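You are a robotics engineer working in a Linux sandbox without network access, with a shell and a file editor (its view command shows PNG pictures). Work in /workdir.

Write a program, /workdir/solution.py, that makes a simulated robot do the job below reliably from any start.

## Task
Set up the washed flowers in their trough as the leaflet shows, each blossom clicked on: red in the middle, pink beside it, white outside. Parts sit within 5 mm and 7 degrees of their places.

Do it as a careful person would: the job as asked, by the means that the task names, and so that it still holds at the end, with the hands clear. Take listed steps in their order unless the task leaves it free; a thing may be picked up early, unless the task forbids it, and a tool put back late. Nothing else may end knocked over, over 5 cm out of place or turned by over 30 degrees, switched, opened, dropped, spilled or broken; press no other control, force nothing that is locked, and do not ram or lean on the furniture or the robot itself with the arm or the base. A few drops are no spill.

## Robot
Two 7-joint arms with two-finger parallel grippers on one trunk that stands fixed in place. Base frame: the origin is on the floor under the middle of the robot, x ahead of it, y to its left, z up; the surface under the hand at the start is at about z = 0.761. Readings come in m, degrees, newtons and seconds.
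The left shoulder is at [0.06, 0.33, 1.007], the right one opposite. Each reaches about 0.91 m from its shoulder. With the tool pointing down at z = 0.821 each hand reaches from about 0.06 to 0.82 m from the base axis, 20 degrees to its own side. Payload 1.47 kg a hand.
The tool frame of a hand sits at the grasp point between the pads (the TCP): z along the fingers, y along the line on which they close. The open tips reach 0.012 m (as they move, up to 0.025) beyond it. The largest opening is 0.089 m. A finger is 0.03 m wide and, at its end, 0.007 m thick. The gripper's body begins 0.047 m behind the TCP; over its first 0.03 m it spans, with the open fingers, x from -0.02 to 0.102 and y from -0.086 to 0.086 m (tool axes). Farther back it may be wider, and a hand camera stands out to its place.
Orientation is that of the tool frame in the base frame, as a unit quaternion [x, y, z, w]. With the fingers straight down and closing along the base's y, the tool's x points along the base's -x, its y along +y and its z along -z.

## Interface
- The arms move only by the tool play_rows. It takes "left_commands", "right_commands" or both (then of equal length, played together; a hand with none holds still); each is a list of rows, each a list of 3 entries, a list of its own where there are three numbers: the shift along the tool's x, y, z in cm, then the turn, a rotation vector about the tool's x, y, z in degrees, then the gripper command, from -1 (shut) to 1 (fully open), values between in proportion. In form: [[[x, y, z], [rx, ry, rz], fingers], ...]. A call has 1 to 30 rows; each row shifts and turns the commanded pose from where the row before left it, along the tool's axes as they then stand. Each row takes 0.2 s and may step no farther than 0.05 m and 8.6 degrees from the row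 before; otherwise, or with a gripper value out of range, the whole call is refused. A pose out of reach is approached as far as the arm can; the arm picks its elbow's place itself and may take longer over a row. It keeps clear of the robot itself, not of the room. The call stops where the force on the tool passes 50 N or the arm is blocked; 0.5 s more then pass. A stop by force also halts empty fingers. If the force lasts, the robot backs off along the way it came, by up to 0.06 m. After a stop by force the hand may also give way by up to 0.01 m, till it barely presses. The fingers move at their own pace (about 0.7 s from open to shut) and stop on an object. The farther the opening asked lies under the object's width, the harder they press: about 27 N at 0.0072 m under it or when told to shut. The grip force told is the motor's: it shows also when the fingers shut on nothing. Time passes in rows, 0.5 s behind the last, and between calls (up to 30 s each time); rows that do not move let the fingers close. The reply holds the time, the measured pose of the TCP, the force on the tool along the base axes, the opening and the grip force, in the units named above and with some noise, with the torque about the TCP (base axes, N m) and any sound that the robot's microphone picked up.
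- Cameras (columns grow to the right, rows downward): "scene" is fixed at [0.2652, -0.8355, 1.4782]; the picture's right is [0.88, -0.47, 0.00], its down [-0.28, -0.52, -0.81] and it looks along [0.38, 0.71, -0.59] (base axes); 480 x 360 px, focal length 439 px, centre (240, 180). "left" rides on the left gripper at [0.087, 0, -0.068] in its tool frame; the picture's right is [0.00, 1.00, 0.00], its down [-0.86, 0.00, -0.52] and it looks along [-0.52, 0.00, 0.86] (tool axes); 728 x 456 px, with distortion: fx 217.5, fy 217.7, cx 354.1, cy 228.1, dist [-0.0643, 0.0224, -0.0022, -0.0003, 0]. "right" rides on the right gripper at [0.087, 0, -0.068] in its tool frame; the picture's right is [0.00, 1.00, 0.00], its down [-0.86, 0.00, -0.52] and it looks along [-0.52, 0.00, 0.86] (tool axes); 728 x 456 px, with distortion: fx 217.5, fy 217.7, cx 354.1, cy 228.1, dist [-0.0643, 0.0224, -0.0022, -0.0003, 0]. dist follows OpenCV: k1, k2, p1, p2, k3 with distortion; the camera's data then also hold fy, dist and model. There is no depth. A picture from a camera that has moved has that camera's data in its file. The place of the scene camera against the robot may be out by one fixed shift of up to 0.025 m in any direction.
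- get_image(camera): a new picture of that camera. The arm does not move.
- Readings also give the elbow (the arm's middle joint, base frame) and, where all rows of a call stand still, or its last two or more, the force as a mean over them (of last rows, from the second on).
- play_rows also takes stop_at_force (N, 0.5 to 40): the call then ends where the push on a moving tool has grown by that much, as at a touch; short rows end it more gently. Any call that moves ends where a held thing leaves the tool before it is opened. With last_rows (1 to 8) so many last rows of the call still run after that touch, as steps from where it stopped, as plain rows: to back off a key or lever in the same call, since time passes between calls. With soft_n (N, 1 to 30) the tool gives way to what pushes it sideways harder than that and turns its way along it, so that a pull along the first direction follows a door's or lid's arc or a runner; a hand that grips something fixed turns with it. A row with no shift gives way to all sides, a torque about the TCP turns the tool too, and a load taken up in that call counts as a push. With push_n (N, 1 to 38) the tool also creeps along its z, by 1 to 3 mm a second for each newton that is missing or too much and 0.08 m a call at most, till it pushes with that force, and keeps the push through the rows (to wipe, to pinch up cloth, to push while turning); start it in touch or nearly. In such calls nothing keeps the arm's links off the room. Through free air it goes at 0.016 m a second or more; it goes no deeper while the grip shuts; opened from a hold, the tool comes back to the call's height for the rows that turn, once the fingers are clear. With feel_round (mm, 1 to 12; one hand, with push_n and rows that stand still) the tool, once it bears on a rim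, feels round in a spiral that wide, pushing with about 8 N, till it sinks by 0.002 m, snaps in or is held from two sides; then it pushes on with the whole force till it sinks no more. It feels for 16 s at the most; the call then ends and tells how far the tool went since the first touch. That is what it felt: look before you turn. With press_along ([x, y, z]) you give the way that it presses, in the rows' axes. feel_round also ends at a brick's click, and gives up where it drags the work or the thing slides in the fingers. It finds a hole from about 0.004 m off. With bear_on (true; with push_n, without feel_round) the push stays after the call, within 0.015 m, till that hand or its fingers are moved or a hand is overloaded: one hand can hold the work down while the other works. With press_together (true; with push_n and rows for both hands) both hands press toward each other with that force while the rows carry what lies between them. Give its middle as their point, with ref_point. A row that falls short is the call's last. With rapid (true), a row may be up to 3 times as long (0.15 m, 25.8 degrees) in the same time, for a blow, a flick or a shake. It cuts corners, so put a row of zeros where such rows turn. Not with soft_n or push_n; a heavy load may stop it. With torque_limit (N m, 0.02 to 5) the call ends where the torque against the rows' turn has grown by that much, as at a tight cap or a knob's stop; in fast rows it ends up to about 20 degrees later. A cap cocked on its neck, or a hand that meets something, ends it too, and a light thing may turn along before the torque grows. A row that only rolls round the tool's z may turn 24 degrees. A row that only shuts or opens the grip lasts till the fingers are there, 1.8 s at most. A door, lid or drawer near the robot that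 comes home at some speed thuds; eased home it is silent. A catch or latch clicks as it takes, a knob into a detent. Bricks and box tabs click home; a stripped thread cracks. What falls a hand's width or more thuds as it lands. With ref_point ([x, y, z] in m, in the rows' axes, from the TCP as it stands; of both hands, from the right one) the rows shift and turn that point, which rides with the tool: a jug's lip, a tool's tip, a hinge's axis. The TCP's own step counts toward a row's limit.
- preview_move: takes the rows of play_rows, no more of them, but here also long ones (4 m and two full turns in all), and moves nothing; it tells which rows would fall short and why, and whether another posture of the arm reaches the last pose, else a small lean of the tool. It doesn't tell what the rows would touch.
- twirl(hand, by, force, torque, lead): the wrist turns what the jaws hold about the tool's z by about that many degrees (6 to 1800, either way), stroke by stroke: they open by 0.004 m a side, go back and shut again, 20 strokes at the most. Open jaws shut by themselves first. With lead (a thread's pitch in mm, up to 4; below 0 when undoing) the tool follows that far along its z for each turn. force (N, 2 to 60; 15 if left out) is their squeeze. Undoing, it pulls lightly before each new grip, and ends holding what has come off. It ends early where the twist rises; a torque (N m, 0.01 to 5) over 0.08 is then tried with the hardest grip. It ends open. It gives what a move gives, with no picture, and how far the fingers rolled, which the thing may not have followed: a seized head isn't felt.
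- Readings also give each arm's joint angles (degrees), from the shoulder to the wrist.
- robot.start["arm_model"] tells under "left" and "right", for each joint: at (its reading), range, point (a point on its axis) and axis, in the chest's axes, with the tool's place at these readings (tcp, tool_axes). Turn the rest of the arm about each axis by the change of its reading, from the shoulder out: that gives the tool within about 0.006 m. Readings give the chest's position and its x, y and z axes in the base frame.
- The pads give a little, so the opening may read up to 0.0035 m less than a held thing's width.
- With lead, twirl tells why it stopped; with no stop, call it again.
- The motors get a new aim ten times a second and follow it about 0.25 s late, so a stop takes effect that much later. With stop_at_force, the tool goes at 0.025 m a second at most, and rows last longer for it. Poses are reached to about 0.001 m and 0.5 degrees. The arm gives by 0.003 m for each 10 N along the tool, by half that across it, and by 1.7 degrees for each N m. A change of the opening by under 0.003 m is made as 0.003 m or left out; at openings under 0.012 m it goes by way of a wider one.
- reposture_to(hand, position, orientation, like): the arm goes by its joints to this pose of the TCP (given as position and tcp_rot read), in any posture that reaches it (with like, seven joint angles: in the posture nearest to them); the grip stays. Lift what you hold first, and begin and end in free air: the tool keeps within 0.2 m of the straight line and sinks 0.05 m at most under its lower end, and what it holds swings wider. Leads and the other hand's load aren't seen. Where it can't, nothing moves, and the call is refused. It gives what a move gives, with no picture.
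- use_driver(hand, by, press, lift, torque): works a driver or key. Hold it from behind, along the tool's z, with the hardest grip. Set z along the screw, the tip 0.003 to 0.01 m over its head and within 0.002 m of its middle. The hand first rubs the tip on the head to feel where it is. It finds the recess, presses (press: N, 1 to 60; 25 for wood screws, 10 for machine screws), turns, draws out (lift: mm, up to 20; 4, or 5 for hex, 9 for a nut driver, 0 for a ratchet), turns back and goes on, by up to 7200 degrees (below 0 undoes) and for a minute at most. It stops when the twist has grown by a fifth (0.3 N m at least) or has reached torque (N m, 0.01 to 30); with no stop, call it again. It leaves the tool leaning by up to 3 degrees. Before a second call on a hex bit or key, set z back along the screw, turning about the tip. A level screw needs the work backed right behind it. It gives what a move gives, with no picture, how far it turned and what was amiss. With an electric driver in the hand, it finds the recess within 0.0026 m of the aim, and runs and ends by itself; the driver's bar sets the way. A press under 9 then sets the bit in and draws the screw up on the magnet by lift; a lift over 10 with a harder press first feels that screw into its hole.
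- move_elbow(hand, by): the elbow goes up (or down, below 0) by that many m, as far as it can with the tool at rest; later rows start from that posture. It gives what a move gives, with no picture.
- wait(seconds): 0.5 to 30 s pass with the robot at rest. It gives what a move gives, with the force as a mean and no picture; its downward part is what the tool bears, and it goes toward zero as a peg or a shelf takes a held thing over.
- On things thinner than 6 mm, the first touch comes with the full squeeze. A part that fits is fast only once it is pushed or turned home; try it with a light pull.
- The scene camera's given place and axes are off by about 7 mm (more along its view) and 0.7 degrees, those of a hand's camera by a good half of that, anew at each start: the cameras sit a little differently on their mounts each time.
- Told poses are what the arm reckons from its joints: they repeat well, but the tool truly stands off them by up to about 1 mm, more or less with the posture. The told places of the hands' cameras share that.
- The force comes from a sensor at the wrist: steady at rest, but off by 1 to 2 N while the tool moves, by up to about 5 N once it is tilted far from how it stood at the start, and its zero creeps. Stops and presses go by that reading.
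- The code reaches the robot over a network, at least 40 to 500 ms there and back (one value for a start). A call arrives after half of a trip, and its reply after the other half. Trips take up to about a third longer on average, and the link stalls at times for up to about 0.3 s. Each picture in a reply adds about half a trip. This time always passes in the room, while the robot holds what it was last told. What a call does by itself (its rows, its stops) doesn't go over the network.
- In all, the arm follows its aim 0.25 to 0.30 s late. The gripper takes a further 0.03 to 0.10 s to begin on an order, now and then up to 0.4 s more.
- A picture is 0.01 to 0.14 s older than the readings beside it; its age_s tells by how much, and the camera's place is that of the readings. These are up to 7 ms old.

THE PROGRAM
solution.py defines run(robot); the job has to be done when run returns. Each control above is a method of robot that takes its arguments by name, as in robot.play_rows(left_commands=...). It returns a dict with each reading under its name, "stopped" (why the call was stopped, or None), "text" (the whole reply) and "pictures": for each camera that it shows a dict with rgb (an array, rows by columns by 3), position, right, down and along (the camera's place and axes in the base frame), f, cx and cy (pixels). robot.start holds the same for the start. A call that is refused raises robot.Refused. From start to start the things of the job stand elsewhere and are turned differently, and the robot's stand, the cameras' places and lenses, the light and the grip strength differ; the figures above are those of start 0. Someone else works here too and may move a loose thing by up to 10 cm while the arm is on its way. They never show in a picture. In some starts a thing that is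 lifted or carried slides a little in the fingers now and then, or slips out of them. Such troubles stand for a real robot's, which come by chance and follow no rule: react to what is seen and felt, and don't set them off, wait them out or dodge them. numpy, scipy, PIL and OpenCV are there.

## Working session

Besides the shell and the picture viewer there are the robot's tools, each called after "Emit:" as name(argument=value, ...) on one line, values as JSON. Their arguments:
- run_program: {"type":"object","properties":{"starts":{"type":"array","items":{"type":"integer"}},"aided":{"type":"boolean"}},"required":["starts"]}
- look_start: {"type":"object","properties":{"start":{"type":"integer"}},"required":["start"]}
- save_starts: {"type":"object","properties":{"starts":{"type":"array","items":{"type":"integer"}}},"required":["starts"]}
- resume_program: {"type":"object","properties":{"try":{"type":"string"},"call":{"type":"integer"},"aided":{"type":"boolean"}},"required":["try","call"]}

Start 0 reads:
clock: 0.0
left_position: [0.3874, 0.0581, 1.0921]
left_tcp_rot: [0.0, 1.0, 0.0, 0.0]
left_contact_force: [0.0, 0.0, 0.0]
left_ft_torque: [0.0, 0.0, 0.0]
left_width: 0.0888
left_finger_force: 0.0
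left_joint angles: [36.8, -10.2, 2.6, 107.3, 0.5, 82.8, -140.7]
left_elbow: [0.058, 0.328, 1.305]
right_position: [0.4571, -0.2682, 1.018]
right_tcp_rot: [0.0, 1.0, -0.001, 0.0]
right_contact_force: [0.0, 0.0, 0.0]
right_ft_torque: [0.0, 0.0, 0.0]
right_width: 0.0888
right_finger_force: 0.0
right_joint angles: [88.2, -40.2, -61.2, 121.4, -34.9, 82.5, -140.9]
right_elbow: [0.101, -0.501, 1.2469]
chest position: [0.0002, -0.0, 1.007]
chest axes: [[1.0, 0.0004, 0.0], [-0.0004, 1.0, 0.0], [0.0, 0.0, 1.0]]
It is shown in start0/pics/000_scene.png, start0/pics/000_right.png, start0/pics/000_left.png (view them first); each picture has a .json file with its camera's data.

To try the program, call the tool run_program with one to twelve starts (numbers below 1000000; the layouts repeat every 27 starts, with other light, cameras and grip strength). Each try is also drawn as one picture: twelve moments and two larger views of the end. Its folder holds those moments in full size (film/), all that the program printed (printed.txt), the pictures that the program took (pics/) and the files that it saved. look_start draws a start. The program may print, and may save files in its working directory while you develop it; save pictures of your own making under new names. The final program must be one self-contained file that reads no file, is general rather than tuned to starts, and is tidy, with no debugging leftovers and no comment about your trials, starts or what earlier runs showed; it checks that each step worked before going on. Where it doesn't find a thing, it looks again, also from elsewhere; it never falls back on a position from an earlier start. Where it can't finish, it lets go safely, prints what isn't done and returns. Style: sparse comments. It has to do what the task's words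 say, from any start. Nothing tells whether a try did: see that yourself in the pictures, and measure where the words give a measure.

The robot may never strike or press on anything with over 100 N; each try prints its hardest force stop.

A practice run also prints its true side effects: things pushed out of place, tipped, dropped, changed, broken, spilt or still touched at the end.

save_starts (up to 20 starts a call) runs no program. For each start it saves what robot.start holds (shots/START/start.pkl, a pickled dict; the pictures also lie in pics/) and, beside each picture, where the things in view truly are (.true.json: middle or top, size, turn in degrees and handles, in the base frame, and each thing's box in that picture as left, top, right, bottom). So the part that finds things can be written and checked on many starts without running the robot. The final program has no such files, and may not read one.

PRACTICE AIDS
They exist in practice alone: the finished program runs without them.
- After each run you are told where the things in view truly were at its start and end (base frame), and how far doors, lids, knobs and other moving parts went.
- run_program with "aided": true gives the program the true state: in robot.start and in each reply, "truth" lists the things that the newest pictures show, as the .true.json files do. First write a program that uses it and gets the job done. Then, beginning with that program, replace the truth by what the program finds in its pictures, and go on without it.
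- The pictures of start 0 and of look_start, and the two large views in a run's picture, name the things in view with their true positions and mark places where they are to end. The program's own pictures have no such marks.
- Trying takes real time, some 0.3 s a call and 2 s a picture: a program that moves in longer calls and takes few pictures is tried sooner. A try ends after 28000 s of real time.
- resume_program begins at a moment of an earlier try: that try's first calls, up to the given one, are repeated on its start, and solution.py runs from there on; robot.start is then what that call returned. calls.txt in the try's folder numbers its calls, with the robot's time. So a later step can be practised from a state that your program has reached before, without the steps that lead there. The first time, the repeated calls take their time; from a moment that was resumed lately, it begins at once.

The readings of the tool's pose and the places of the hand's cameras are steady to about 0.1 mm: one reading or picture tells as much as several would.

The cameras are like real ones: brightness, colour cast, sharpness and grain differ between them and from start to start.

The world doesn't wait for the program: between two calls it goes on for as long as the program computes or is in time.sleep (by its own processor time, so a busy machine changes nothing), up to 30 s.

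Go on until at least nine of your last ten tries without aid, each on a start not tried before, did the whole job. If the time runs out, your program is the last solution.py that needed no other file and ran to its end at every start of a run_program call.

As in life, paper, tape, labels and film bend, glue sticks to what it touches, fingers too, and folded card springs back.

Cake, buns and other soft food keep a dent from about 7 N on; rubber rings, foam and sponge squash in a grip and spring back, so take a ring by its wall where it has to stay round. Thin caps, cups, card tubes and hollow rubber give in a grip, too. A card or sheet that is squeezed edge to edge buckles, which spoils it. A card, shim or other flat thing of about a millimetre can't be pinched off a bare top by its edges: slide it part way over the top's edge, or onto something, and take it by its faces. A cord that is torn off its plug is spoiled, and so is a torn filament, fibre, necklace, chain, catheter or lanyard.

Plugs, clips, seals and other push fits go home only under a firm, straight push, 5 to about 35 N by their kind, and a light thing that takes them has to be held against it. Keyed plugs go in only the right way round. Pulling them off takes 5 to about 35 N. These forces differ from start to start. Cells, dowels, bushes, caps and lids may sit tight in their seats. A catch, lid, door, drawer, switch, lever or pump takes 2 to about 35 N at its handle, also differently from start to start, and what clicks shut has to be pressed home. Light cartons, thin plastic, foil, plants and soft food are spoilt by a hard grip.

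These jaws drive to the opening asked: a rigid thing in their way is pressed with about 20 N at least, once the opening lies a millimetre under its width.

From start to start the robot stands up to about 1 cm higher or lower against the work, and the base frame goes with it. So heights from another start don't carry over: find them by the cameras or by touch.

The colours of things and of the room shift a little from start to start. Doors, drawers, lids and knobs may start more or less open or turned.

```bash
cd /workdir; ls -laR . | head -50; for f in start0/pics/*.json; do echo $f; cat $f; echo; done; nproc; python3 -V
```

```text
.:
total 16
drwxr-xr-x  4 agent agent 4096 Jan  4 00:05 .
drwxr-xr-x 22 root  root  4096 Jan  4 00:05 ..
drwxr-xr-x  2 agent agent 4096 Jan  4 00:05 pics
drwxr-xr-x  3 agent agent 4096 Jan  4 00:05 start0

./pics:
total 8
drwxr-xr-x 2 agent agent 4096 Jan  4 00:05 .
drwxr-xr-x 4 agent agent 4096 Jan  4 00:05 ..

./start0:
total 12
drwxr-xr-x 3 agent agent 4096 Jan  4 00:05 .
drwxr-xr-x 4 agent agent 4096 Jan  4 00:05 ..
drwxr-xr-x 2 agent agent 4096 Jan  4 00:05 pics

./start0/pics:
total 1284
drwxr-xr-x 2 agent agent   4096 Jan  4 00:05 .
drwxr-xr-x 3 agent agent   4096 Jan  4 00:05 ..
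-rw-r--r-- 1 agent agent    276 Jan  1  1970 000_left.json
-rw-r--r-- 1 agent agent 501820 Jan  1  1970 000_left.png
-rw-r--r-- 1 agent agent    278 Jan  1  1970 000_right.json
-rw-r--r-- 1 agent agent 475864 Jan  1  1970 000_right.png
-rw-r--r-- 1 agent agent    199 Jan  1  1970 000_scene.json
-rw-r--r-- 1 agent agent 307810 Jan  1  1970 000_scene.png
start0/pics/000_left.json
{"position": [0.3002, 0.0588, 1.1601], "right": [-0.0018, 1.0, -0.0009], "down": [0.8562, 0.0021, 0.5165], "along": [0.5166, 0.0001, -0.8562], "f": 217.5, "cx": 354.1, "cy": 228.1, "fy": 217.7, "dist": [-0.0643, 0.0224, -0.0022, -0.0003, 0], "model": "radial", "age_s": 0.049}
start0/pics/000_right.json
{"position": [0.3715, -0.2678, 1.0848], "right": [-0.0014, 1.0, -0.0019], "down": [0.8565, 0.0021, 0.5163], "along": [0.5163, -0.0008, -0.8565], "f": 217.5, "cx": 354.1, "cy": 228.1, "fy": 217.7, "dist": [-0.0643, 0.0224, -0.0022, -0.0003, 0], "model": "radial", "age_s": 0.039}
start0/pics/000_scene.json
{"position": [0.2652, -0.8355, 1.4782], "right": [0.8807, -0.4736, 0.0], "down": [-0.2782, -0.5174, -0.8093], "along": [0.3833, 0.7127, -0.5874], "f": 438.7, "cx": 240.0, "cy": 180.0, "age_s": 0.088}
2
Python 3.13.15
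```

View /workdir/start0/pics/000_scene.png

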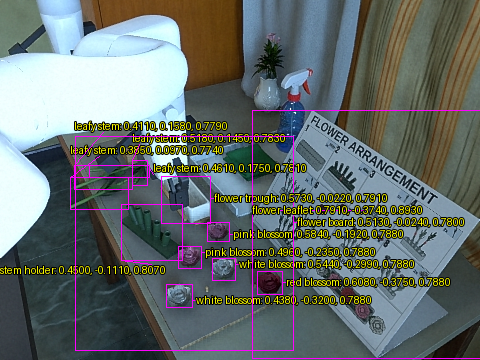

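View /workdir/start0/pics/000_right.png

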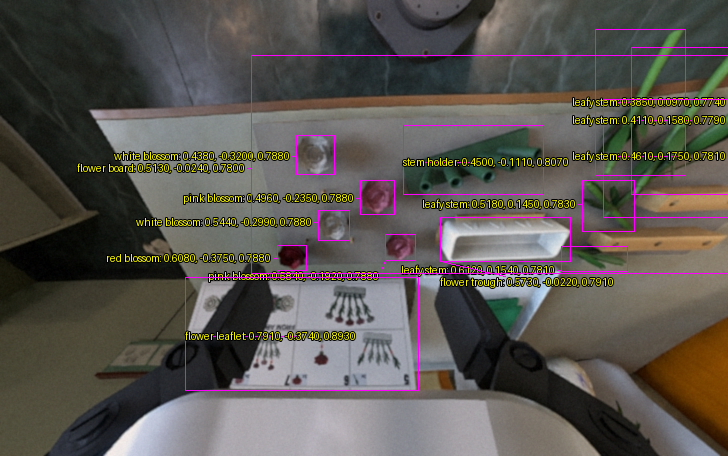

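View /workdir/start0/pics/000_left.png

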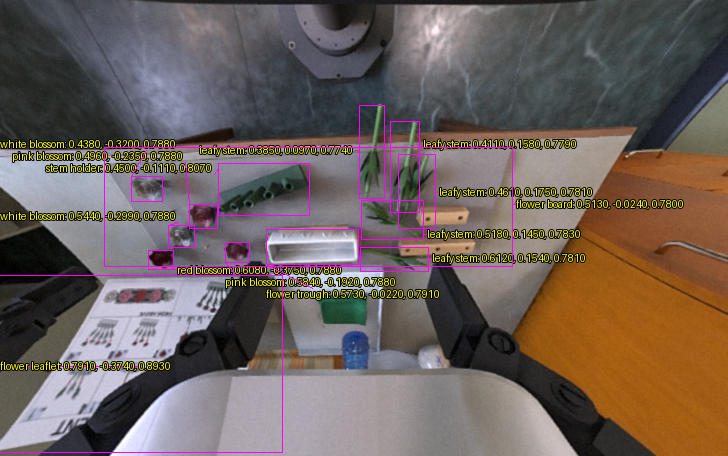

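Emit:
save_starts(starts=[0,1,2,3,4,5,6,7,8,9,10,11])

```text
shots/0: start.pkl, pics/000_scene.true.json, pics/000_right.true.json, pics/000_left.true.json
shots/1: start.pkl, pics/000_scene.true.json, pics/000_right.true.json, pics/000_left.true.json
shots/2: start.pkl, pics/000_scene.true.json, pics/000_right.true.json, pics/000_left.true.json
shots/3: start.pkl, pics/000_scene.true.json, pics/000_right.true.json, pics/000_left.true.json
shots/4: start.pkl, pics/000_scene.true.json, pics/000_right.true.json, pics/000_left.true.json
shots/5: start.pkl, pics/000_scene.true.json, pics/000_right.true.json, pics/000_left.true.json
shots/6: start.pkl, pics/000_scene.true.json, pics/000_right.true.json, pics/000_left.true.json
shots/7: start.pkl, pics/000_scene.true.json, pics/000_right.true.json, pics/000_left.true.json
shots/8: start.pkl, pics/000_scene.true.json, pics/000_right.true.json, pics/000_left.true.json
shots/9: start.pkl, pics/000_scene.true.json, pics/000_right.true.json, pics/000_left.true.json
shots/10: start.pkl, pics/000_scene.true.json, pics/000_right.true.json, pics/000_left.true.json
shots/11: start.pkl, pics/000_scene.true.json, pics/000_right.true.json, pics/000_left.true.json
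```

```bash
cd /workdir; ls -R shots | head -40; cat shots/0/pics/*.true.json
```

```text
shots:
0
1
10
11
2
3
4
5
6
7
8
9

shots/0:
pics
start.pkl

shots/0/pics:
000_left.json
000_left.png
000_left.true.json
000_right.json
000_right.png
000_right.true.json
000_scene.json
000_scene.png
000_scene.true.json

shots/1:
pics
start.pkl

shots/1/pics:
000_left.json
000_left.png
000_left.true.json
000_right.json
000_right.png
000_right.true.json
{"time_s": 0.0, "things": [{"name": "stem holder", "centre": [0.45, -0.111, 0.807], "size": [0.172, 0.042, 0.076], "yaw": -71.0, "tilt": 0, "foot_top_z": [0.769, 0.845], "box": [218, 163, 309, 215]}, {"name": "leafy stem", "centre": [0.385, 0.097, 0.774], "size": [0.042, 0.036, 0.16], "yaw": 71.0, "tilt": 72, "foot_top_z": [0.724, 0.824], "box": [359, 105, 384, 198]}, {"name": "leafy stem", "centre": [0.612, 0.154, 0.781], "size": [0.042, 0.036, 0.16], "yaw": 165.0, "tilt": 84, "foot_top_z": [0.752, 0.811], "box": [360, 247, 428, 271]}, {"name": "leafy stem", "centre": [0.461, 0.175, 0.781], "size": [0.042, 0.036, 0.16], "yaw": -101.0, "tilt": 84, "foot_top_z": [0.752, 0.811], "box": [398, 154, 435, 228]}, {"name": "leafy stem", "centre": [0.518, 0.145, 0.783], "size": [0.042, 0.036, 0.16], "yaw": -39.0, "tilt": 86, "foot_top_z": [0.75, 0.817], "box": [361, 200, 423, 239]}, {"name": "leafy stem", "centre": [0.411, 0.158, 0.779], "size": [0.042, 0.036, 0.16], "yaw": 81.0, "tilt": 78, "foot_top_z": [0.743, 0.816], "box": [390, 121, 419, 212]}, {"name": "white blossom", "centre": [0.544, -0.299, 0.788], "size": [0.046, 0.046, 0.038], "yaw": 163.0, "tilt": 0, "foot_top_z": [0.769, 0.807], "box": [168, 225, 194, 247]}, {"name": "pink blossom", "centre": [0.496, -0.235, 0.788], "size": [0.046, 0.046, 0.038], "yaw": -88.0, "tilt": 0, "foot_top_z":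 [0.769, 0.807], "box": [189, 204, 217, 228]}, {"name": "red blossom", "centre": [0.608, -0.375, 0.788], "size": [0.046, 0.046, 0.038], "yaw": 33.0, "tilt": 0, "foot_top_z": [0.769, 0.807], "box": [148, 250, 173, 269]}, {"name": "pink blossom", "centre": [0.584, -0.192, 0.788], "size": [0.046, 0.046, 0.038], "yaw": -88.0, "tilt": 0, "foot_top_z": [0.769, 0.807], "box": [225, 242, 249, 262]}, {"name": "white blossom", "centre": [0.438, -0.32, 0.788], "size": [0.046, 0.046, 0.038], "yaw": -145.0, "tilt": 0, "foot_top_z": [0.769, 0.807], "box": [131, 176, 162, 201]}, {"name": "flower board", "centre": [0.513, -0.024, 0.78], "size": [0.76, 0.25, 0.038], "yaw": -88.0, "tilt": 0, "foot_top_z": [0.761, 0.799], "box": [104, 147, 512, 266]}, {"name": "flower trough", "centre": [0.573, -0.022, 0.791], "size": [0.186, 0.056, 0.045], "yaw": -88.0, "tilt": 0, "foot_top_z": [0.769, 0.814], "box": [266, 229, 358, 264]}, {"name": "flower leaflet", "centre": [0.791, -0.374, 0.893], "size": [0.42, 0.193, 0.265], "yaw": -88.0, "tilt": 0, "foot_top_z": [0.761, 1.026], "box": [-7, 275, 282, 452]}]}{"time_s": 0.0, "things": [{"name": "stem holder", "centre": [0.45, -0.111, 0.807], "size": [0.172, 0.042, 0.076], "yaw": -71.0, "tilt": 0, "foot_top_z": [0.769, 0.845], "box": [403, 125, 543, 194]}, {"name": "leafy stem", "centre": [0.385, 0.097, 0.774], "size": [0.042, 0.036, 0.16], "yaw": 71.0, "tilt": 72, "foot_top_z": [0.724, 0.824], "box": [595, 29, 685, 175]}, {"name": "leafy stem", "centre": [0.612, 0.154, 0.781], "size": [0.042, 0.036, 0.16], "yaw": 165.0, "tilt": 84, "foot_top_z": [0.752, 0.811], "box": [561, 246, 627, 271]}, {"name": "leafy stem", "centre": [0.461, 0.175, 0.781], "size": [0.042, 0.036, 0.16], "yaw": -101.0, "tilt": 84, "foot_top_z": [0.752, 0.811], "box": [603, 99, 760,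 217]}, {"name": "leafy stem", "centre": [0.518, 0.145, 0.783], "size": [0.042, 0.036, 0.16], "yaw": -39.0, "tilt": 86, "foot_top_z": [0.75, 0.817], "box": [582, 180, 634, 231]}, {"name": "leafy stem", "centre": [0.411, 0.158, 0.779], "size": [0.042, 0.036, 0.16], "yaw": 81.0, "tilt": 78, "foot_top_z": [0.743, 0.816], "box": [631, 47, 751, 194]}, {"name": "white blossom", "centre": [0.544, -0.299, 0.788], "size": [0.046, 0.046, 0.038], "yaw": 163.0, "tilt": 0, "foot_top_z": [0.769, 0.807], "box": [318, 210, 349, 240]}, {"name": "pink blossom", "centre": [0.496, -0.235, 0.788], "size": [0.046, 0.046, 0.038], "yaw": -88.0, "tilt": 0, "foot_top_z": [0.769, 0.807], "box": [360, 180, 394, 214]}, {"name": "red blossom", "centre": [0.608, -0.375, 0.788], "size": [0.046, 0.046, 0.038], "yaw": 33.0, "tilt": 0, "foot_top_z": [0.769, 0.807], "box": [277, 245, 306, 270]}, {"name": "pink blossom", "centre": [0.584, -0.192, 0.788], "size": [0.046, 0.046, 0.038], "yaw": -88.0, "tilt": 0, "foot_top_z": [0.769, 0.807], "box": [385, 234, 415, 260]}, {"name": "white blossom", "centre": [0.438, -0.32, 0.788], "size": [0.046, 0.046, 0.038], "yaw": -145.0, "tilt": 0, "foot_top_z": [0.769, 0.807], "box": [296, 135, 334, 174]}, {"name": "flower board", "centre": [0.513, -0.024, 0.78], "size": [0.76, 0.25, 0.038], "yaw": -88.0, "tilt": 0, "foot_top_z": [0.761, 0.799], "box": [251, 55, 1006, 273]}, {"name": "flower trough", "centre": [0.573, -0.022, 0.791], "size": [0.186, 0.056, 0.045], "yaw": -88.0, "tilt": 0, "foot_top_z": [0.769, 0.814], "box": [440, 217, 570, 261]}, {"name": "flower leaflet", "centre": [0.791, -0.374, 0.893], "size": [0.42, 0.193, 0.265], "yaw": -88.0, "tilt": 0, "foot_top_z": [0.761, 1.026], "box": [185, 277, 418, 390]}]}{"time_s": 0.0, "things": [{"name": "stem holder", "centre":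 [0.45, -0.111, 0.807], "size": [0.172, 0.042, 0.076], "yaw": -71.0, "tilt": 0, "foot_top_z": [0.769, 0.845], "box": [121, 204, 182, 260]}, {"name": "leafy stem", "centre": [0.385, 0.097, 0.774], "size": [0.042, 0.036, 0.16], "yaw": 71.0, "tilt": 72, "foot_top_z": [0.724, 0.824], "box": [70, 177, 128, 209]}, {"name": "leafy stem", "centre": [0.612, 0.154, 0.781], "size": [0.042, 0.036, 0.16], "yaw": 165.0, "tilt": 84, "foot_top_z": [0.752, 0.811]}, {"name": "leafy stem", "centre": [0.461, 0.175, 0.781], "size": [0.042, 0.036, 0.16], "yaw": -101.0, "tilt": 84, "foot_top_z": [0.752, 0.811], "box": [89, 165, 149, 177]}, {"name": "leafy stem", "centre": [0.518, 0.145, 0.783], "size": [0.042, 0.036, 0.16], "yaw": -39.0, "tilt": 86, "foot_top_z": [0.75, 0.817], "box": [132, 160, 147, 185]}, {"name": "leafy stem", "centre": [0.411, 0.158, 0.779], "size": [0.042, 0.036, 0.16], "yaw": 81.0, "tilt": 78, "foot_top_z": [0.743, 0.816], "box": [74, 165, 132, 189]}, {"name": "white blossom", "centre": [0.544, -0.299, 0.788], "size": [0.046, 0.046, 0.038], "yaw": 163.0, "tilt": 0, "foot_top_z": [0.769, 0.807], "box": [212, 258, 235, 280]}, {"name": "pink blossom", "centre": [0.496, -0.235, 0.788], "size": [0.046, 0.046, 0.038], "yaw": -88.0, "tilt": 0, "foot_top_z": [0.769, 0.807], "box": [178, 246, 201, 268]}, {"name": "red blossom", "centre": [0.608, -0.375, 0.788], "size": [0.046, 0.046, 0.038], "yaw": 33.0, "tilt": 0, "foot_top_z": [0.769, 0.807], "box": [257, 271, 282, 294]}, {"name": "pink blossom", "centre": [0.584, -0.192, 0.788], "size": [0.046, 0.046, 0.038], "yaw": -88.0, "tilt": 0, "foot_top_z": [0.769, 0.807], "box": [207, 222, 229, 241]}, {"name": "white blossom", "centre": [0.438, -0.32, 0.788], "size": [0.046, 0.046, 0.038], "yaw": -145.0, "tilt": 0, "foot_top_z": [0.769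, 0.807], "box": [166, 284, 192, 307]}, {"name": "flower board", "centre": [0.513, -0.024, 0.78], "size": [0.76, 0.25, 0.038], "yaw": -88.0, "tilt": 0, "foot_top_z": [0.761, 0.799], "box": [75, 136, 293, 350]}, {"name": "flower trough", "centre": [0.573, -0.022, 0.791], "size": [0.186, 0.056, 0.045], "yaw": -88.0, "tilt": 0, "foot_top_z": [0.769, 0.814], "box": [161, 176, 210, 223]}, {"name": "flower leaflet", "centre": [0.791, -0.374, 0.893], "size": [0.42, 0.193, 0.265], "yaw": -88.0, "tilt": 0, "foot_top_z": [0.761, 1.026], "box": [252, 110, 480, 358]}]}
```

```bash
cd /workdir; mkdir -p v; cat > up.py <<'E'
import sys,cv2
def up(f,o,k=2,box=None):
    im=cv2.imread(f)
    if box: im=im[box[1]:box[3],box[0]:box[2]]
    cv2.imwrite(o,cv2.resize(im,None,fx=k,fy=k,interpolation=cv2.INTER_CUBIC))
if __name__=="__main__":
    a=sys.argv
    up(a[1],a[2],float(a[3]),[int(x) for x in a[4:8]] if len(a)>4 else None)
E
python3 up.py shots/0/pics/000_scene.png v/a.png 3.5
python3 - <<'E'
import cv2,numpy as np,pickle
for cam in ['scene','left']:
    ims=[cv2.imread(f'/workdir/shots/{i}/pics/000_{cam}.png') for i in range(12)]
    n=4 if cam=='scene' else 3
    cv2.imwrite(f'/workdir/v/{cam}.png',np.vstack([np.hstack(ims[i:i+n]) for i in range(0,12,n)]))
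d=pickle.load(open('/workdir/shots/0/start.pkl','rb'))
for k,v in d.items():
    if k!='pictures': print(k,v)
print({k:{a:b for a,b in v.items() if a!='rgb'} for k,v in d['pictures'].items()})
E
```

```text
stopped None
text clock: 0.0
left_position: [0.3874, 0.0581, 1.0921]
left_tcp_rot: [0.0, 1.0, 0.0, 0.0]
left_contact_force: [0.0, 0.0, 0.0]
left_ft_torque: [0.0, 0.0, 0.0]
left_width: 0.0888
left_finger_force: 0.0
left_joint angles: [36.8, -10.2, 2.6, 107.3, 0.5, 82.8, -140.7]
left_elbow: [0.058, 0.328, 1.305]
right_position: [0.4571, -0.2682, 1.018]
right_tcp_rot: [0.0, 1.0, -0.001, 0.0]
right_contact_force: [0.0, 0.0, 0.0]
right_ft_torque: [0.0, 0.0, 0.0]
right_width: 0.0888
right_finger_force: 0.0
right_joint angles: [88.2, -40.2, -61.2, 121.4, -34.9, 82.5, -140.9]
right_elbow: [0.101, -0.501, 1.2469]
chest position: [0.0002, -0.0, 1.007]
chest axes: [[1.0, 0.0004, 0.0], [-0.0004, 1.0, 0.0], [0.0, 0.0, 1.0]]
clock 0.0
left_position [0.3874, 0.0581, 1.0921]
left_tcp_rot [0.0, 1.0, 0.0, 0.0]
left_contact_force [0.0, 0.0, 0.0]
left_ft_torque [0.0, 0.0, 0.0]
left_width 0.0888
left_finger_force 0.0
left_joint angles [36.8, -10.2, 2.6, 107.3, 0.5, 82.8, -140.7]
left_elbow [0.058, 0.328, 1.305]
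right_position [0.4571, -0.2682, 1.018]
right_tcp_rot [0.0, 1.0, -0.001, 0.0]
right_contact_force [0.0, 0.0, 0.0]
right_ft_torque [0.0, 0.0, 0.0]
right_width 0.0888
right_finger_force 0.0
right_joint angles [88.2, -40.2, -61.2, 121.4, -34.9, 82.5, -140.9]
right_elbow [0.101, -0.501, 1.2469]
chest position [0.0002, -0.0, 1.007]
chest axes [[1.0, 0.0004, 0.0], [-0.0004, 1.0, 0.0], [0.0, 0.0, 1.0]]
arm_model {'left': {'at': [36.84, -10.2, 2.57, 107.33, 0.48, 82.83, -140.67], 'range': [[-175.0, 175.0], [-116.0, 118.0], [-175.0, 175.0], [-3.0, 181.0], [-175.0, 175.0], [-95.0, 178.0], [-175.0, 175.0]], 'point': [[0.06, 0.33, 0.0], [0.06, 0.33, 0.0], [0.0185, 0.3611, 0.2884], [0.0584, 0.3283, 0.2977], [0.3284, 0.1064, 0.332], [0.3284, 0.1064, 0.332], [0.3872, 0.0582, 0.235]], 'axis': [[0.0, 0.0, -1.0], [0.5996, 0.8003, 0.0], [0.1417, -0.1062, -0.9842], [0.6343, 0.773, 0.0079], [-0.7677, 0.6287, 0.1243], [0.6336, 0.7737, -0.0003], [-0.0002, 0.0005, 1.0]], 'slides': [False, False, False, False, False, False, False], 'tcp': [0.3872, 0.0581, 0.0852], 'tool_axes': [[-1.0, -0.0003, -0.0002], [-0.0003, 1.0, -0.0005], [0.0002, -0.0005, -1.0]]}, 'right': {'at': [88.15, -40.23, -61.21, 121.36, -34.85, 82.48, -140.85], 'range': [[-175.0, 175.0], [-116.0, 118.0], [-175.0, 175.0], [-3.0, 181.0], [-175.0, 175.0], [-95.0, 178.0], [-175.0, 175.0]], 'point': [[0.06, -0.33, 0.0], [0.06, -0.33, 0.0], [0.0539, -0.5191, 0.2237], [0.1005, -0.5013, 0.24], [0.3983, -0.316, 0.258], [0.3983, -0.316, 0.258], [0.4572, -0.2682, 0.1609]], 'axis': [[0.0, 0.0, 1.0], [-0.9995, 0.0322, 0.0], [-0.0208, -0.6455, 0.7635], [-0.4599, 0.6843, 0.566], [0.7689, 0.6257, -0.1318], [-0.6313, 0.7756, -0.0007], [-0.0003, -0.0011, -1.0]], 'slides': [False, False, False, False, False, False, False], 'tcp': [0.4572, -0.2683, 0.0111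], 'tool_axes': [[-1.0, 0.0001, 0.0003], [0.0001, 1.0, -0.0011], [-0.0003, -0.0011, -1.0]]}}
{'scene': {'position': array([ 0.2652, -0.8355,  1.4782]), 'right': array([ 0.8807, -0.4736,  0.    ]), 'down': array([-0.2782, -0.5174, -0.8093]), 'along': array([ 0.3833,  0.7127, -0.5874]), 'f': 438.7, 'cx': 240.0, 'cy': 180.0, 'age_s': 0.088}, 'right': {'position': array([ 0.3715, -0.2678,  1.0848]), 'right': array([-0.0014,  1.    , -0.0019]), 'down': array([0.8565, 0.0021, 0.5163]), 'along': array([ 5.163e-01, -8.000e-04, -8.565e-01]), 'f': 217.5, 'cx': 354.1, 'cy': 228.1, 'fy': 217.7, 'dist': array([-0.0643,  0.0224, -0.0022, -0.0003,  0.    ]), 'model': 'radial', 'age_s': 0.039}, 'left': {'position': array([0.3002, 0.0588, 1.1601]), 'right': array([-1.8e-03,  1.0e+00, -9.0e-04]), 'down': array([0.8562, 0.0021, 0.5165]), 'along': array([ 5.166e-01,  1.000e-04, -8.562e-01]), 'f': 217.5, 'cx': 354.1, 'cy': 228.1, 'fy': 217.7, 'dist': array([-0.0643,  0.0224, -0.0022, -0.0003,  0.    ]), 'model': 'radial', 'age_s': 0.049}}
```

View /workdir/v/a.png

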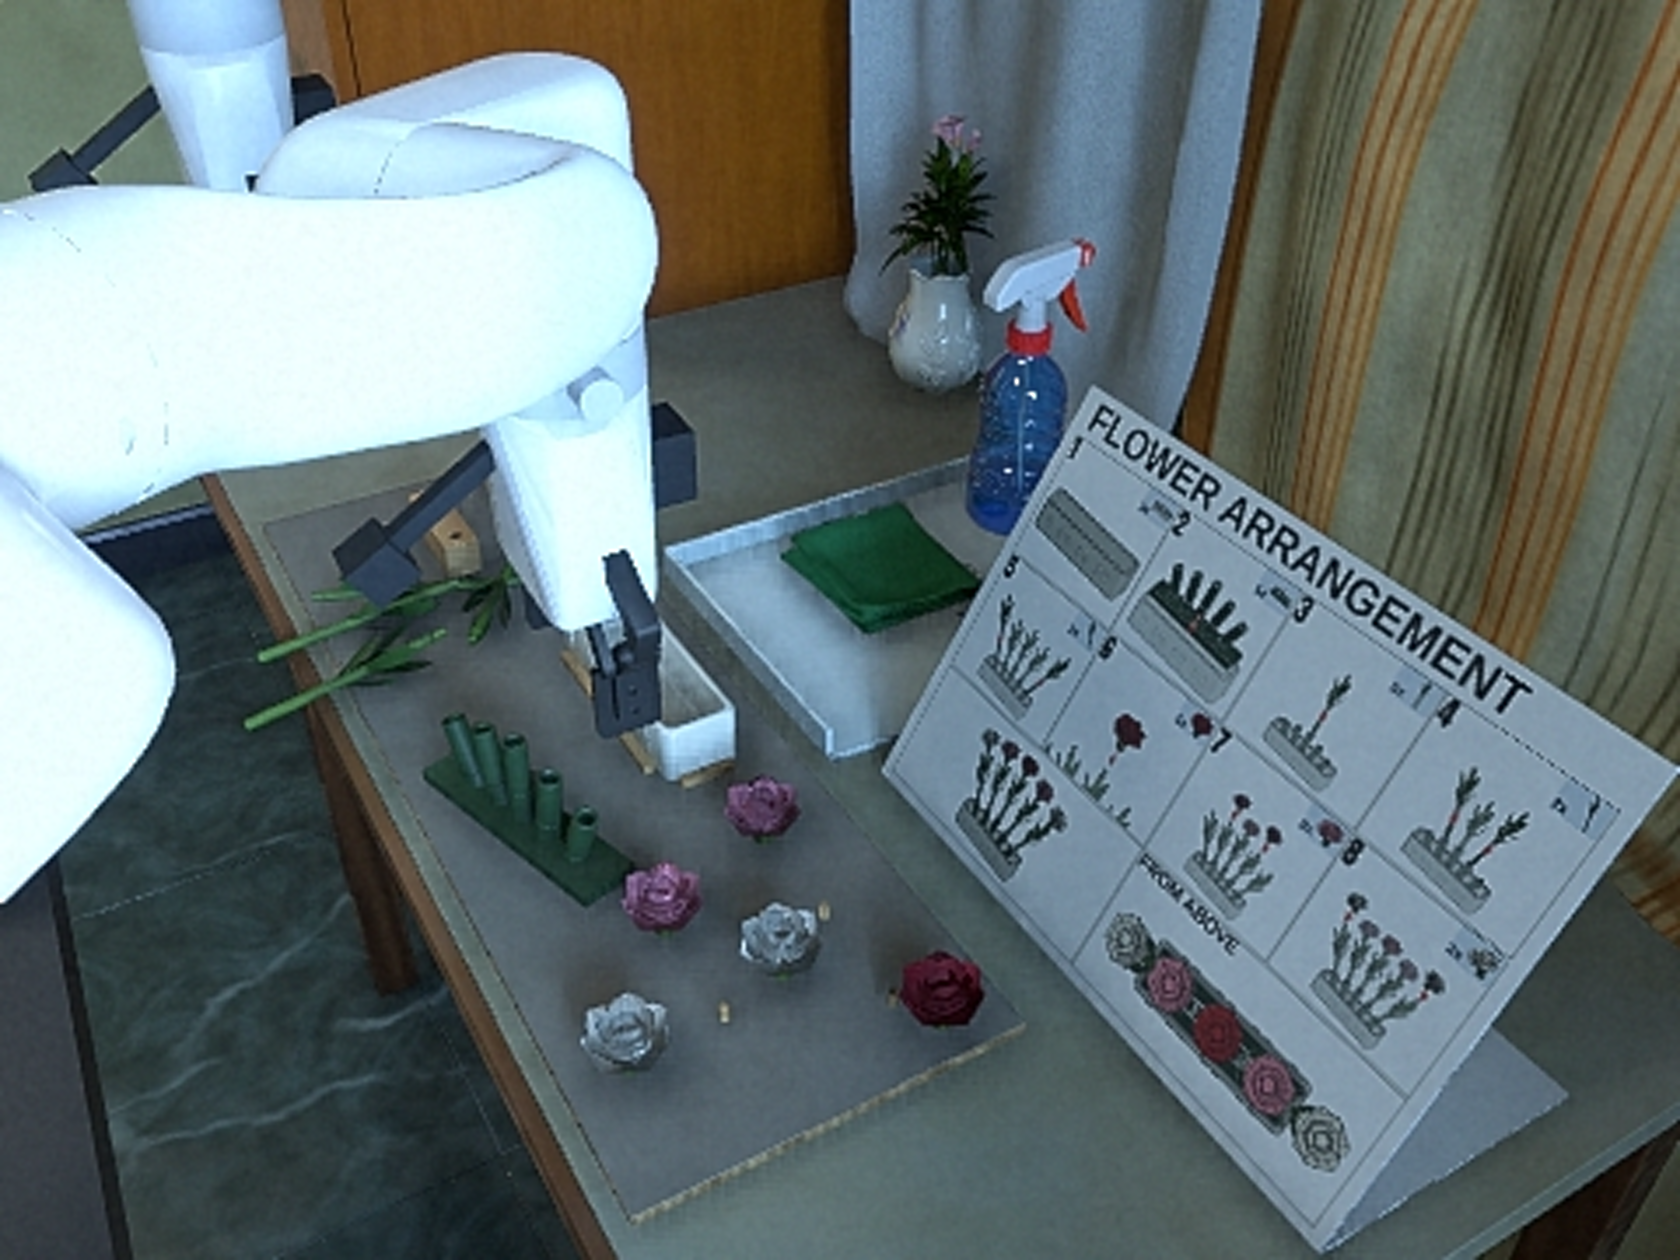

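View /workdir/v/scene.png

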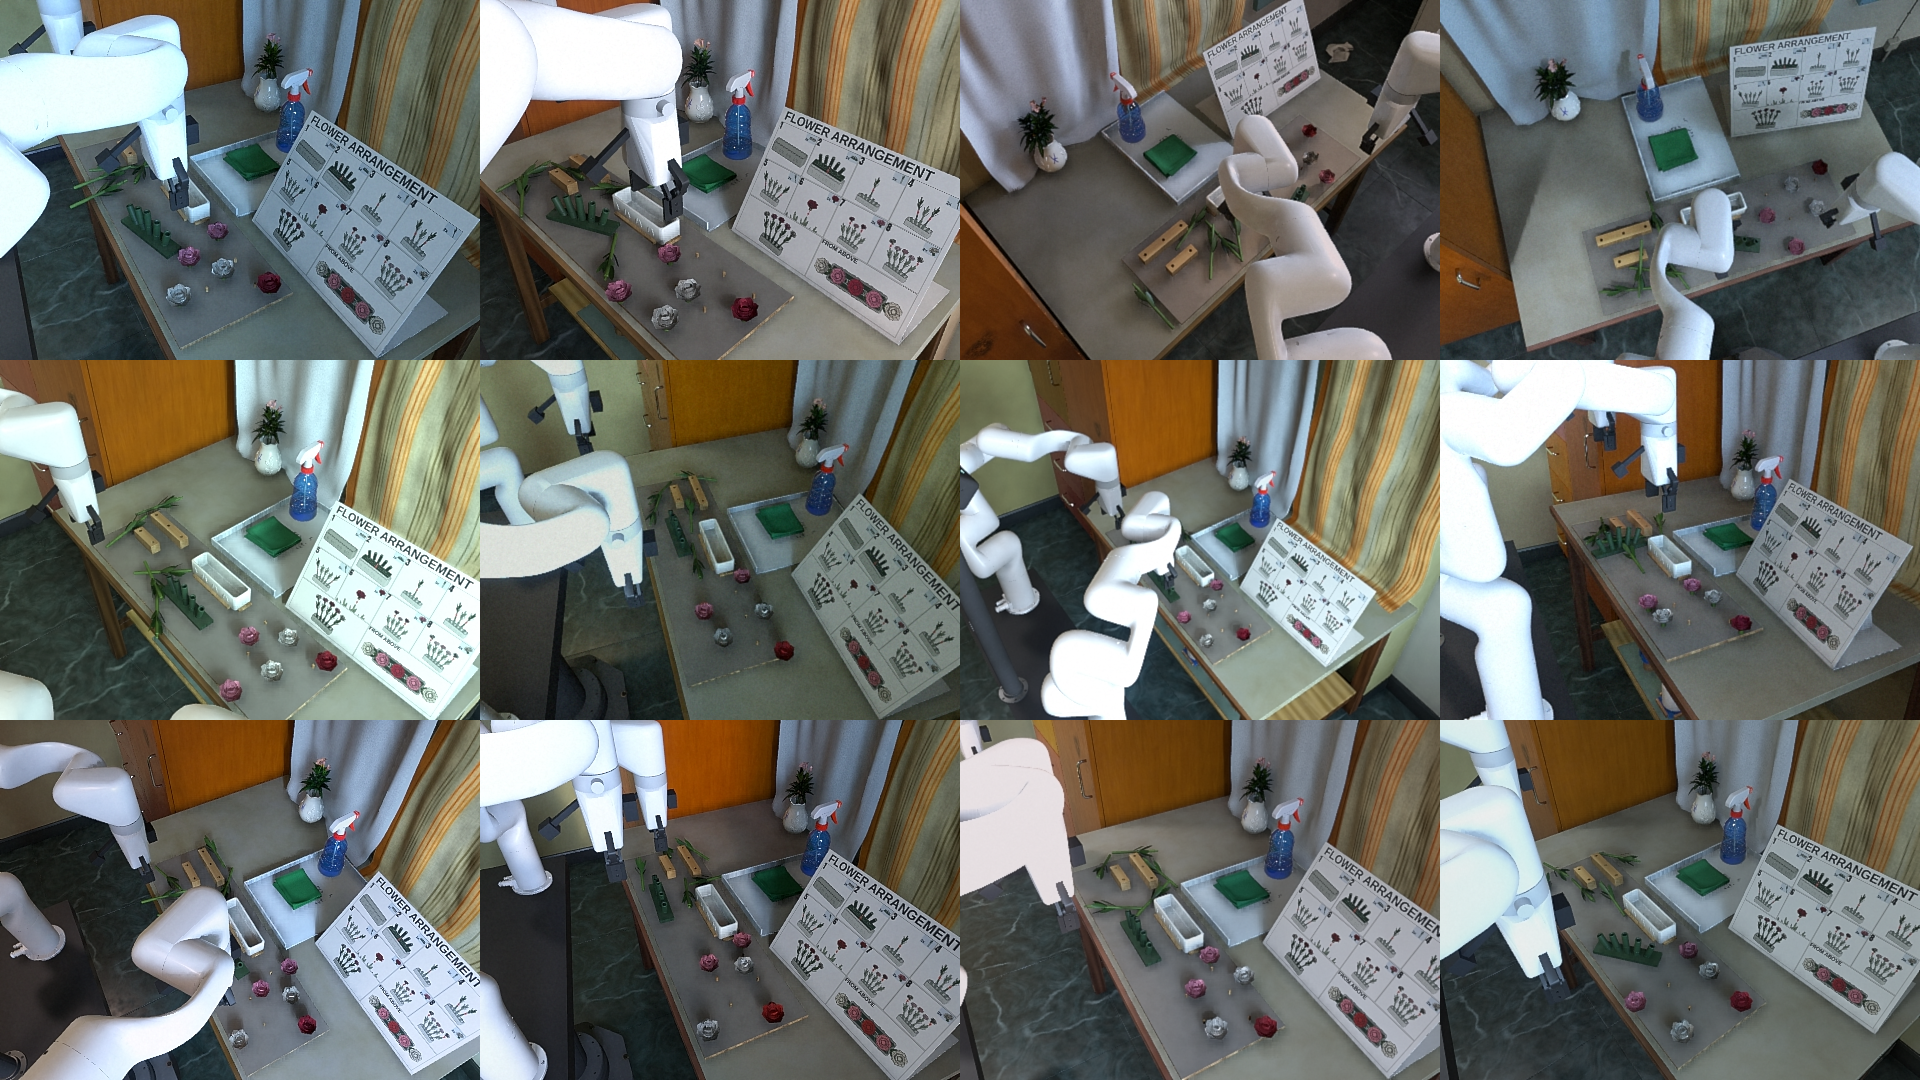

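View /workdir/v/left.png

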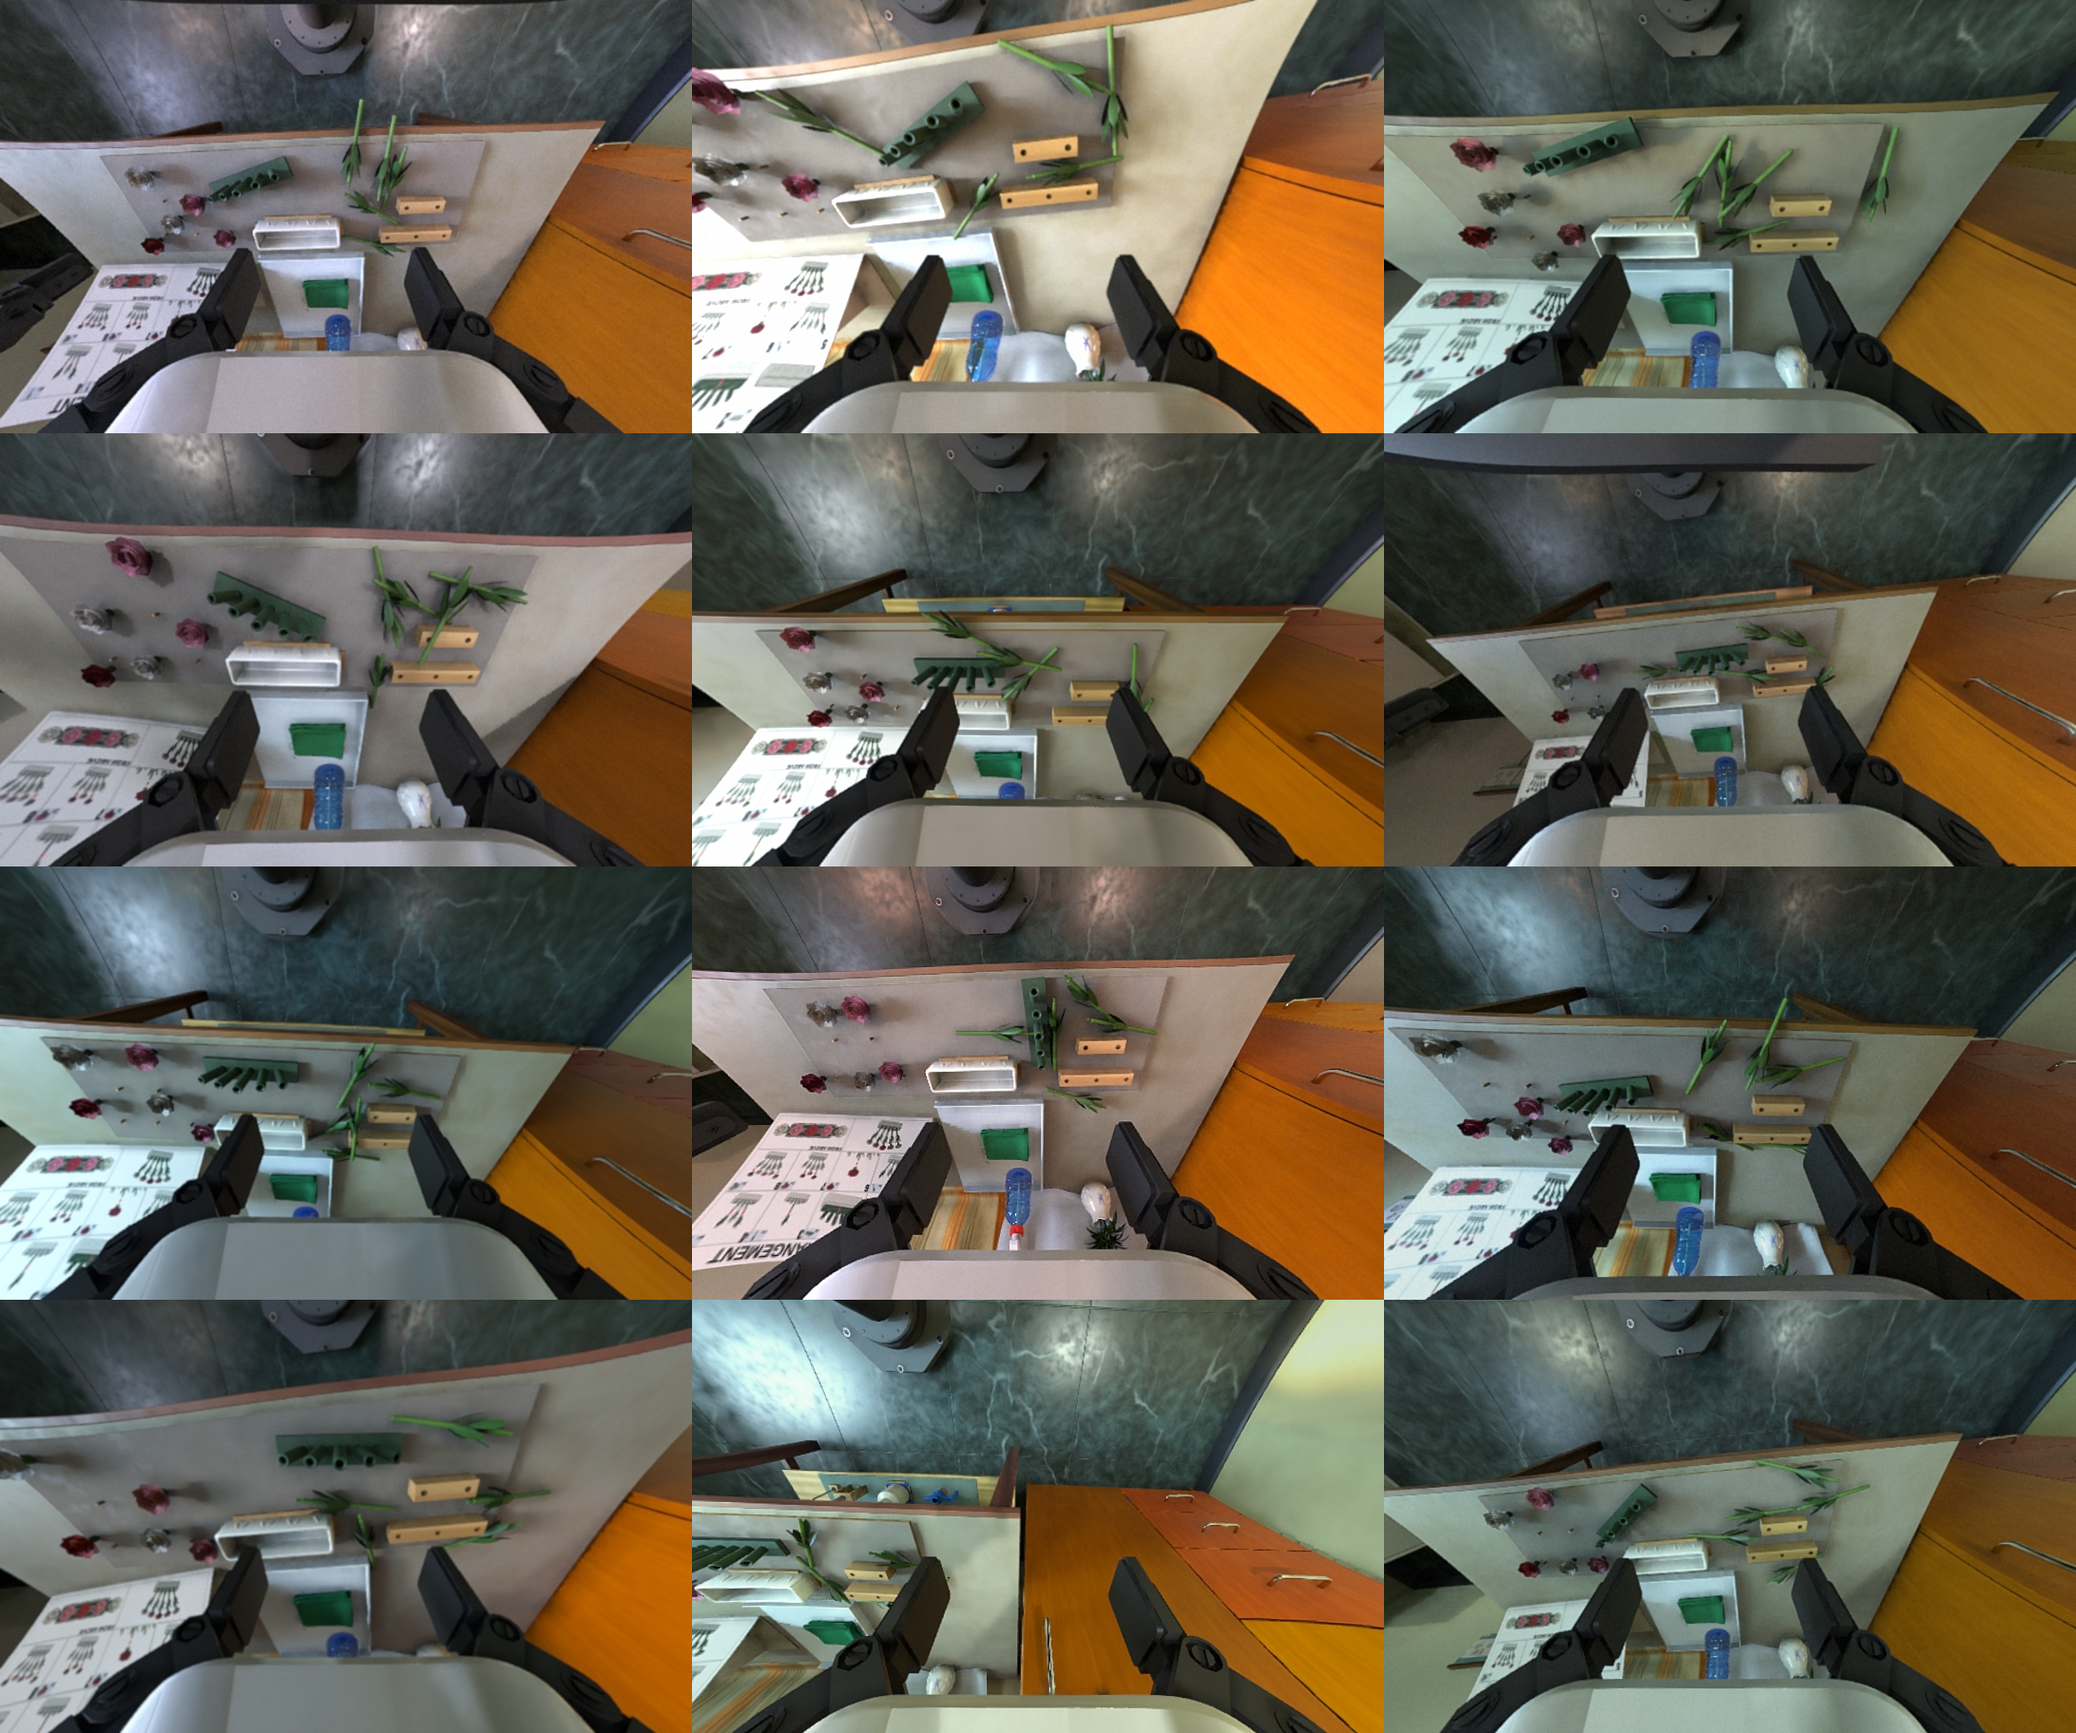

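Emit:
save_starts(starts=[12,13,14,15,16,17,18,19,20,21,22,23,24,25,26,27,28])

```text
shots/12: start.pkl, pics/000_scene.true.json, pics/000_right.true.json, pics/000_left.true.json
shots/13: start.pkl, pics/000_scene.true.json, pics/000_right.true.json, pics/000_left.true.json
shots/14: start.pkl, pics/000_scene.true.json, pics/000_right.true.json, pics/000_left.true.json
shots/15: start.pkl, pics/000_scene.true.json, pics/000_right.true.json, pics/000_left.true.json
shots/16: start.pkl, pics/000_scene.true.json, pics/000_right.true.json, pics/000_left.true.json
shots/17: start.pkl, pics/000_scene.true.json, pics/000_right.true.json, pics/000_left.true.json
shots/18: start.pkl, pics/000_scene.true.json, pics/000_right.true.json, pics/000_left.true.json
shots/19: start.pkl, pics/000_scene.true.json, pics/000_right.true.json, pics/000_left.true.json
shots/20: start.pkl, pics/000_scene.true.json, pics/000_right.true.json, pics/000_left.true.json
shots/21: start.pkl, pics/000_scene.true.json, pics/000_right.true.json, pics/000_left.true.json
shots/22: start.pkl, pics/000_scene.true.json, pics/000_right.true.json, pics/000_left.true.json
shots/23: start.pkl, pics/000_scene.true.json, pics/000_right.true.json, pics/000_left.true.json
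shots/24: start.pkl, pics/000_scene.true.json, pics/000_right.true.json, pics/000_left.true.json
shots/25: start.pkl, pics/000_scene.true.json, pics/000_right.true.json, pics/000_left.true.json
shots/26: start.pkl, pics/000_scene.true.json, pics/000_right.true.json, pics/000_left.true.json
shots/27: start.pkl, pics/000_scene.true.json, pics/000_right.true.json, pics/000_left.true.json
shots/28: start.pkl, pics/000_scene.true.json, pics/000_right.true.json, pics/000_left.true.json
```

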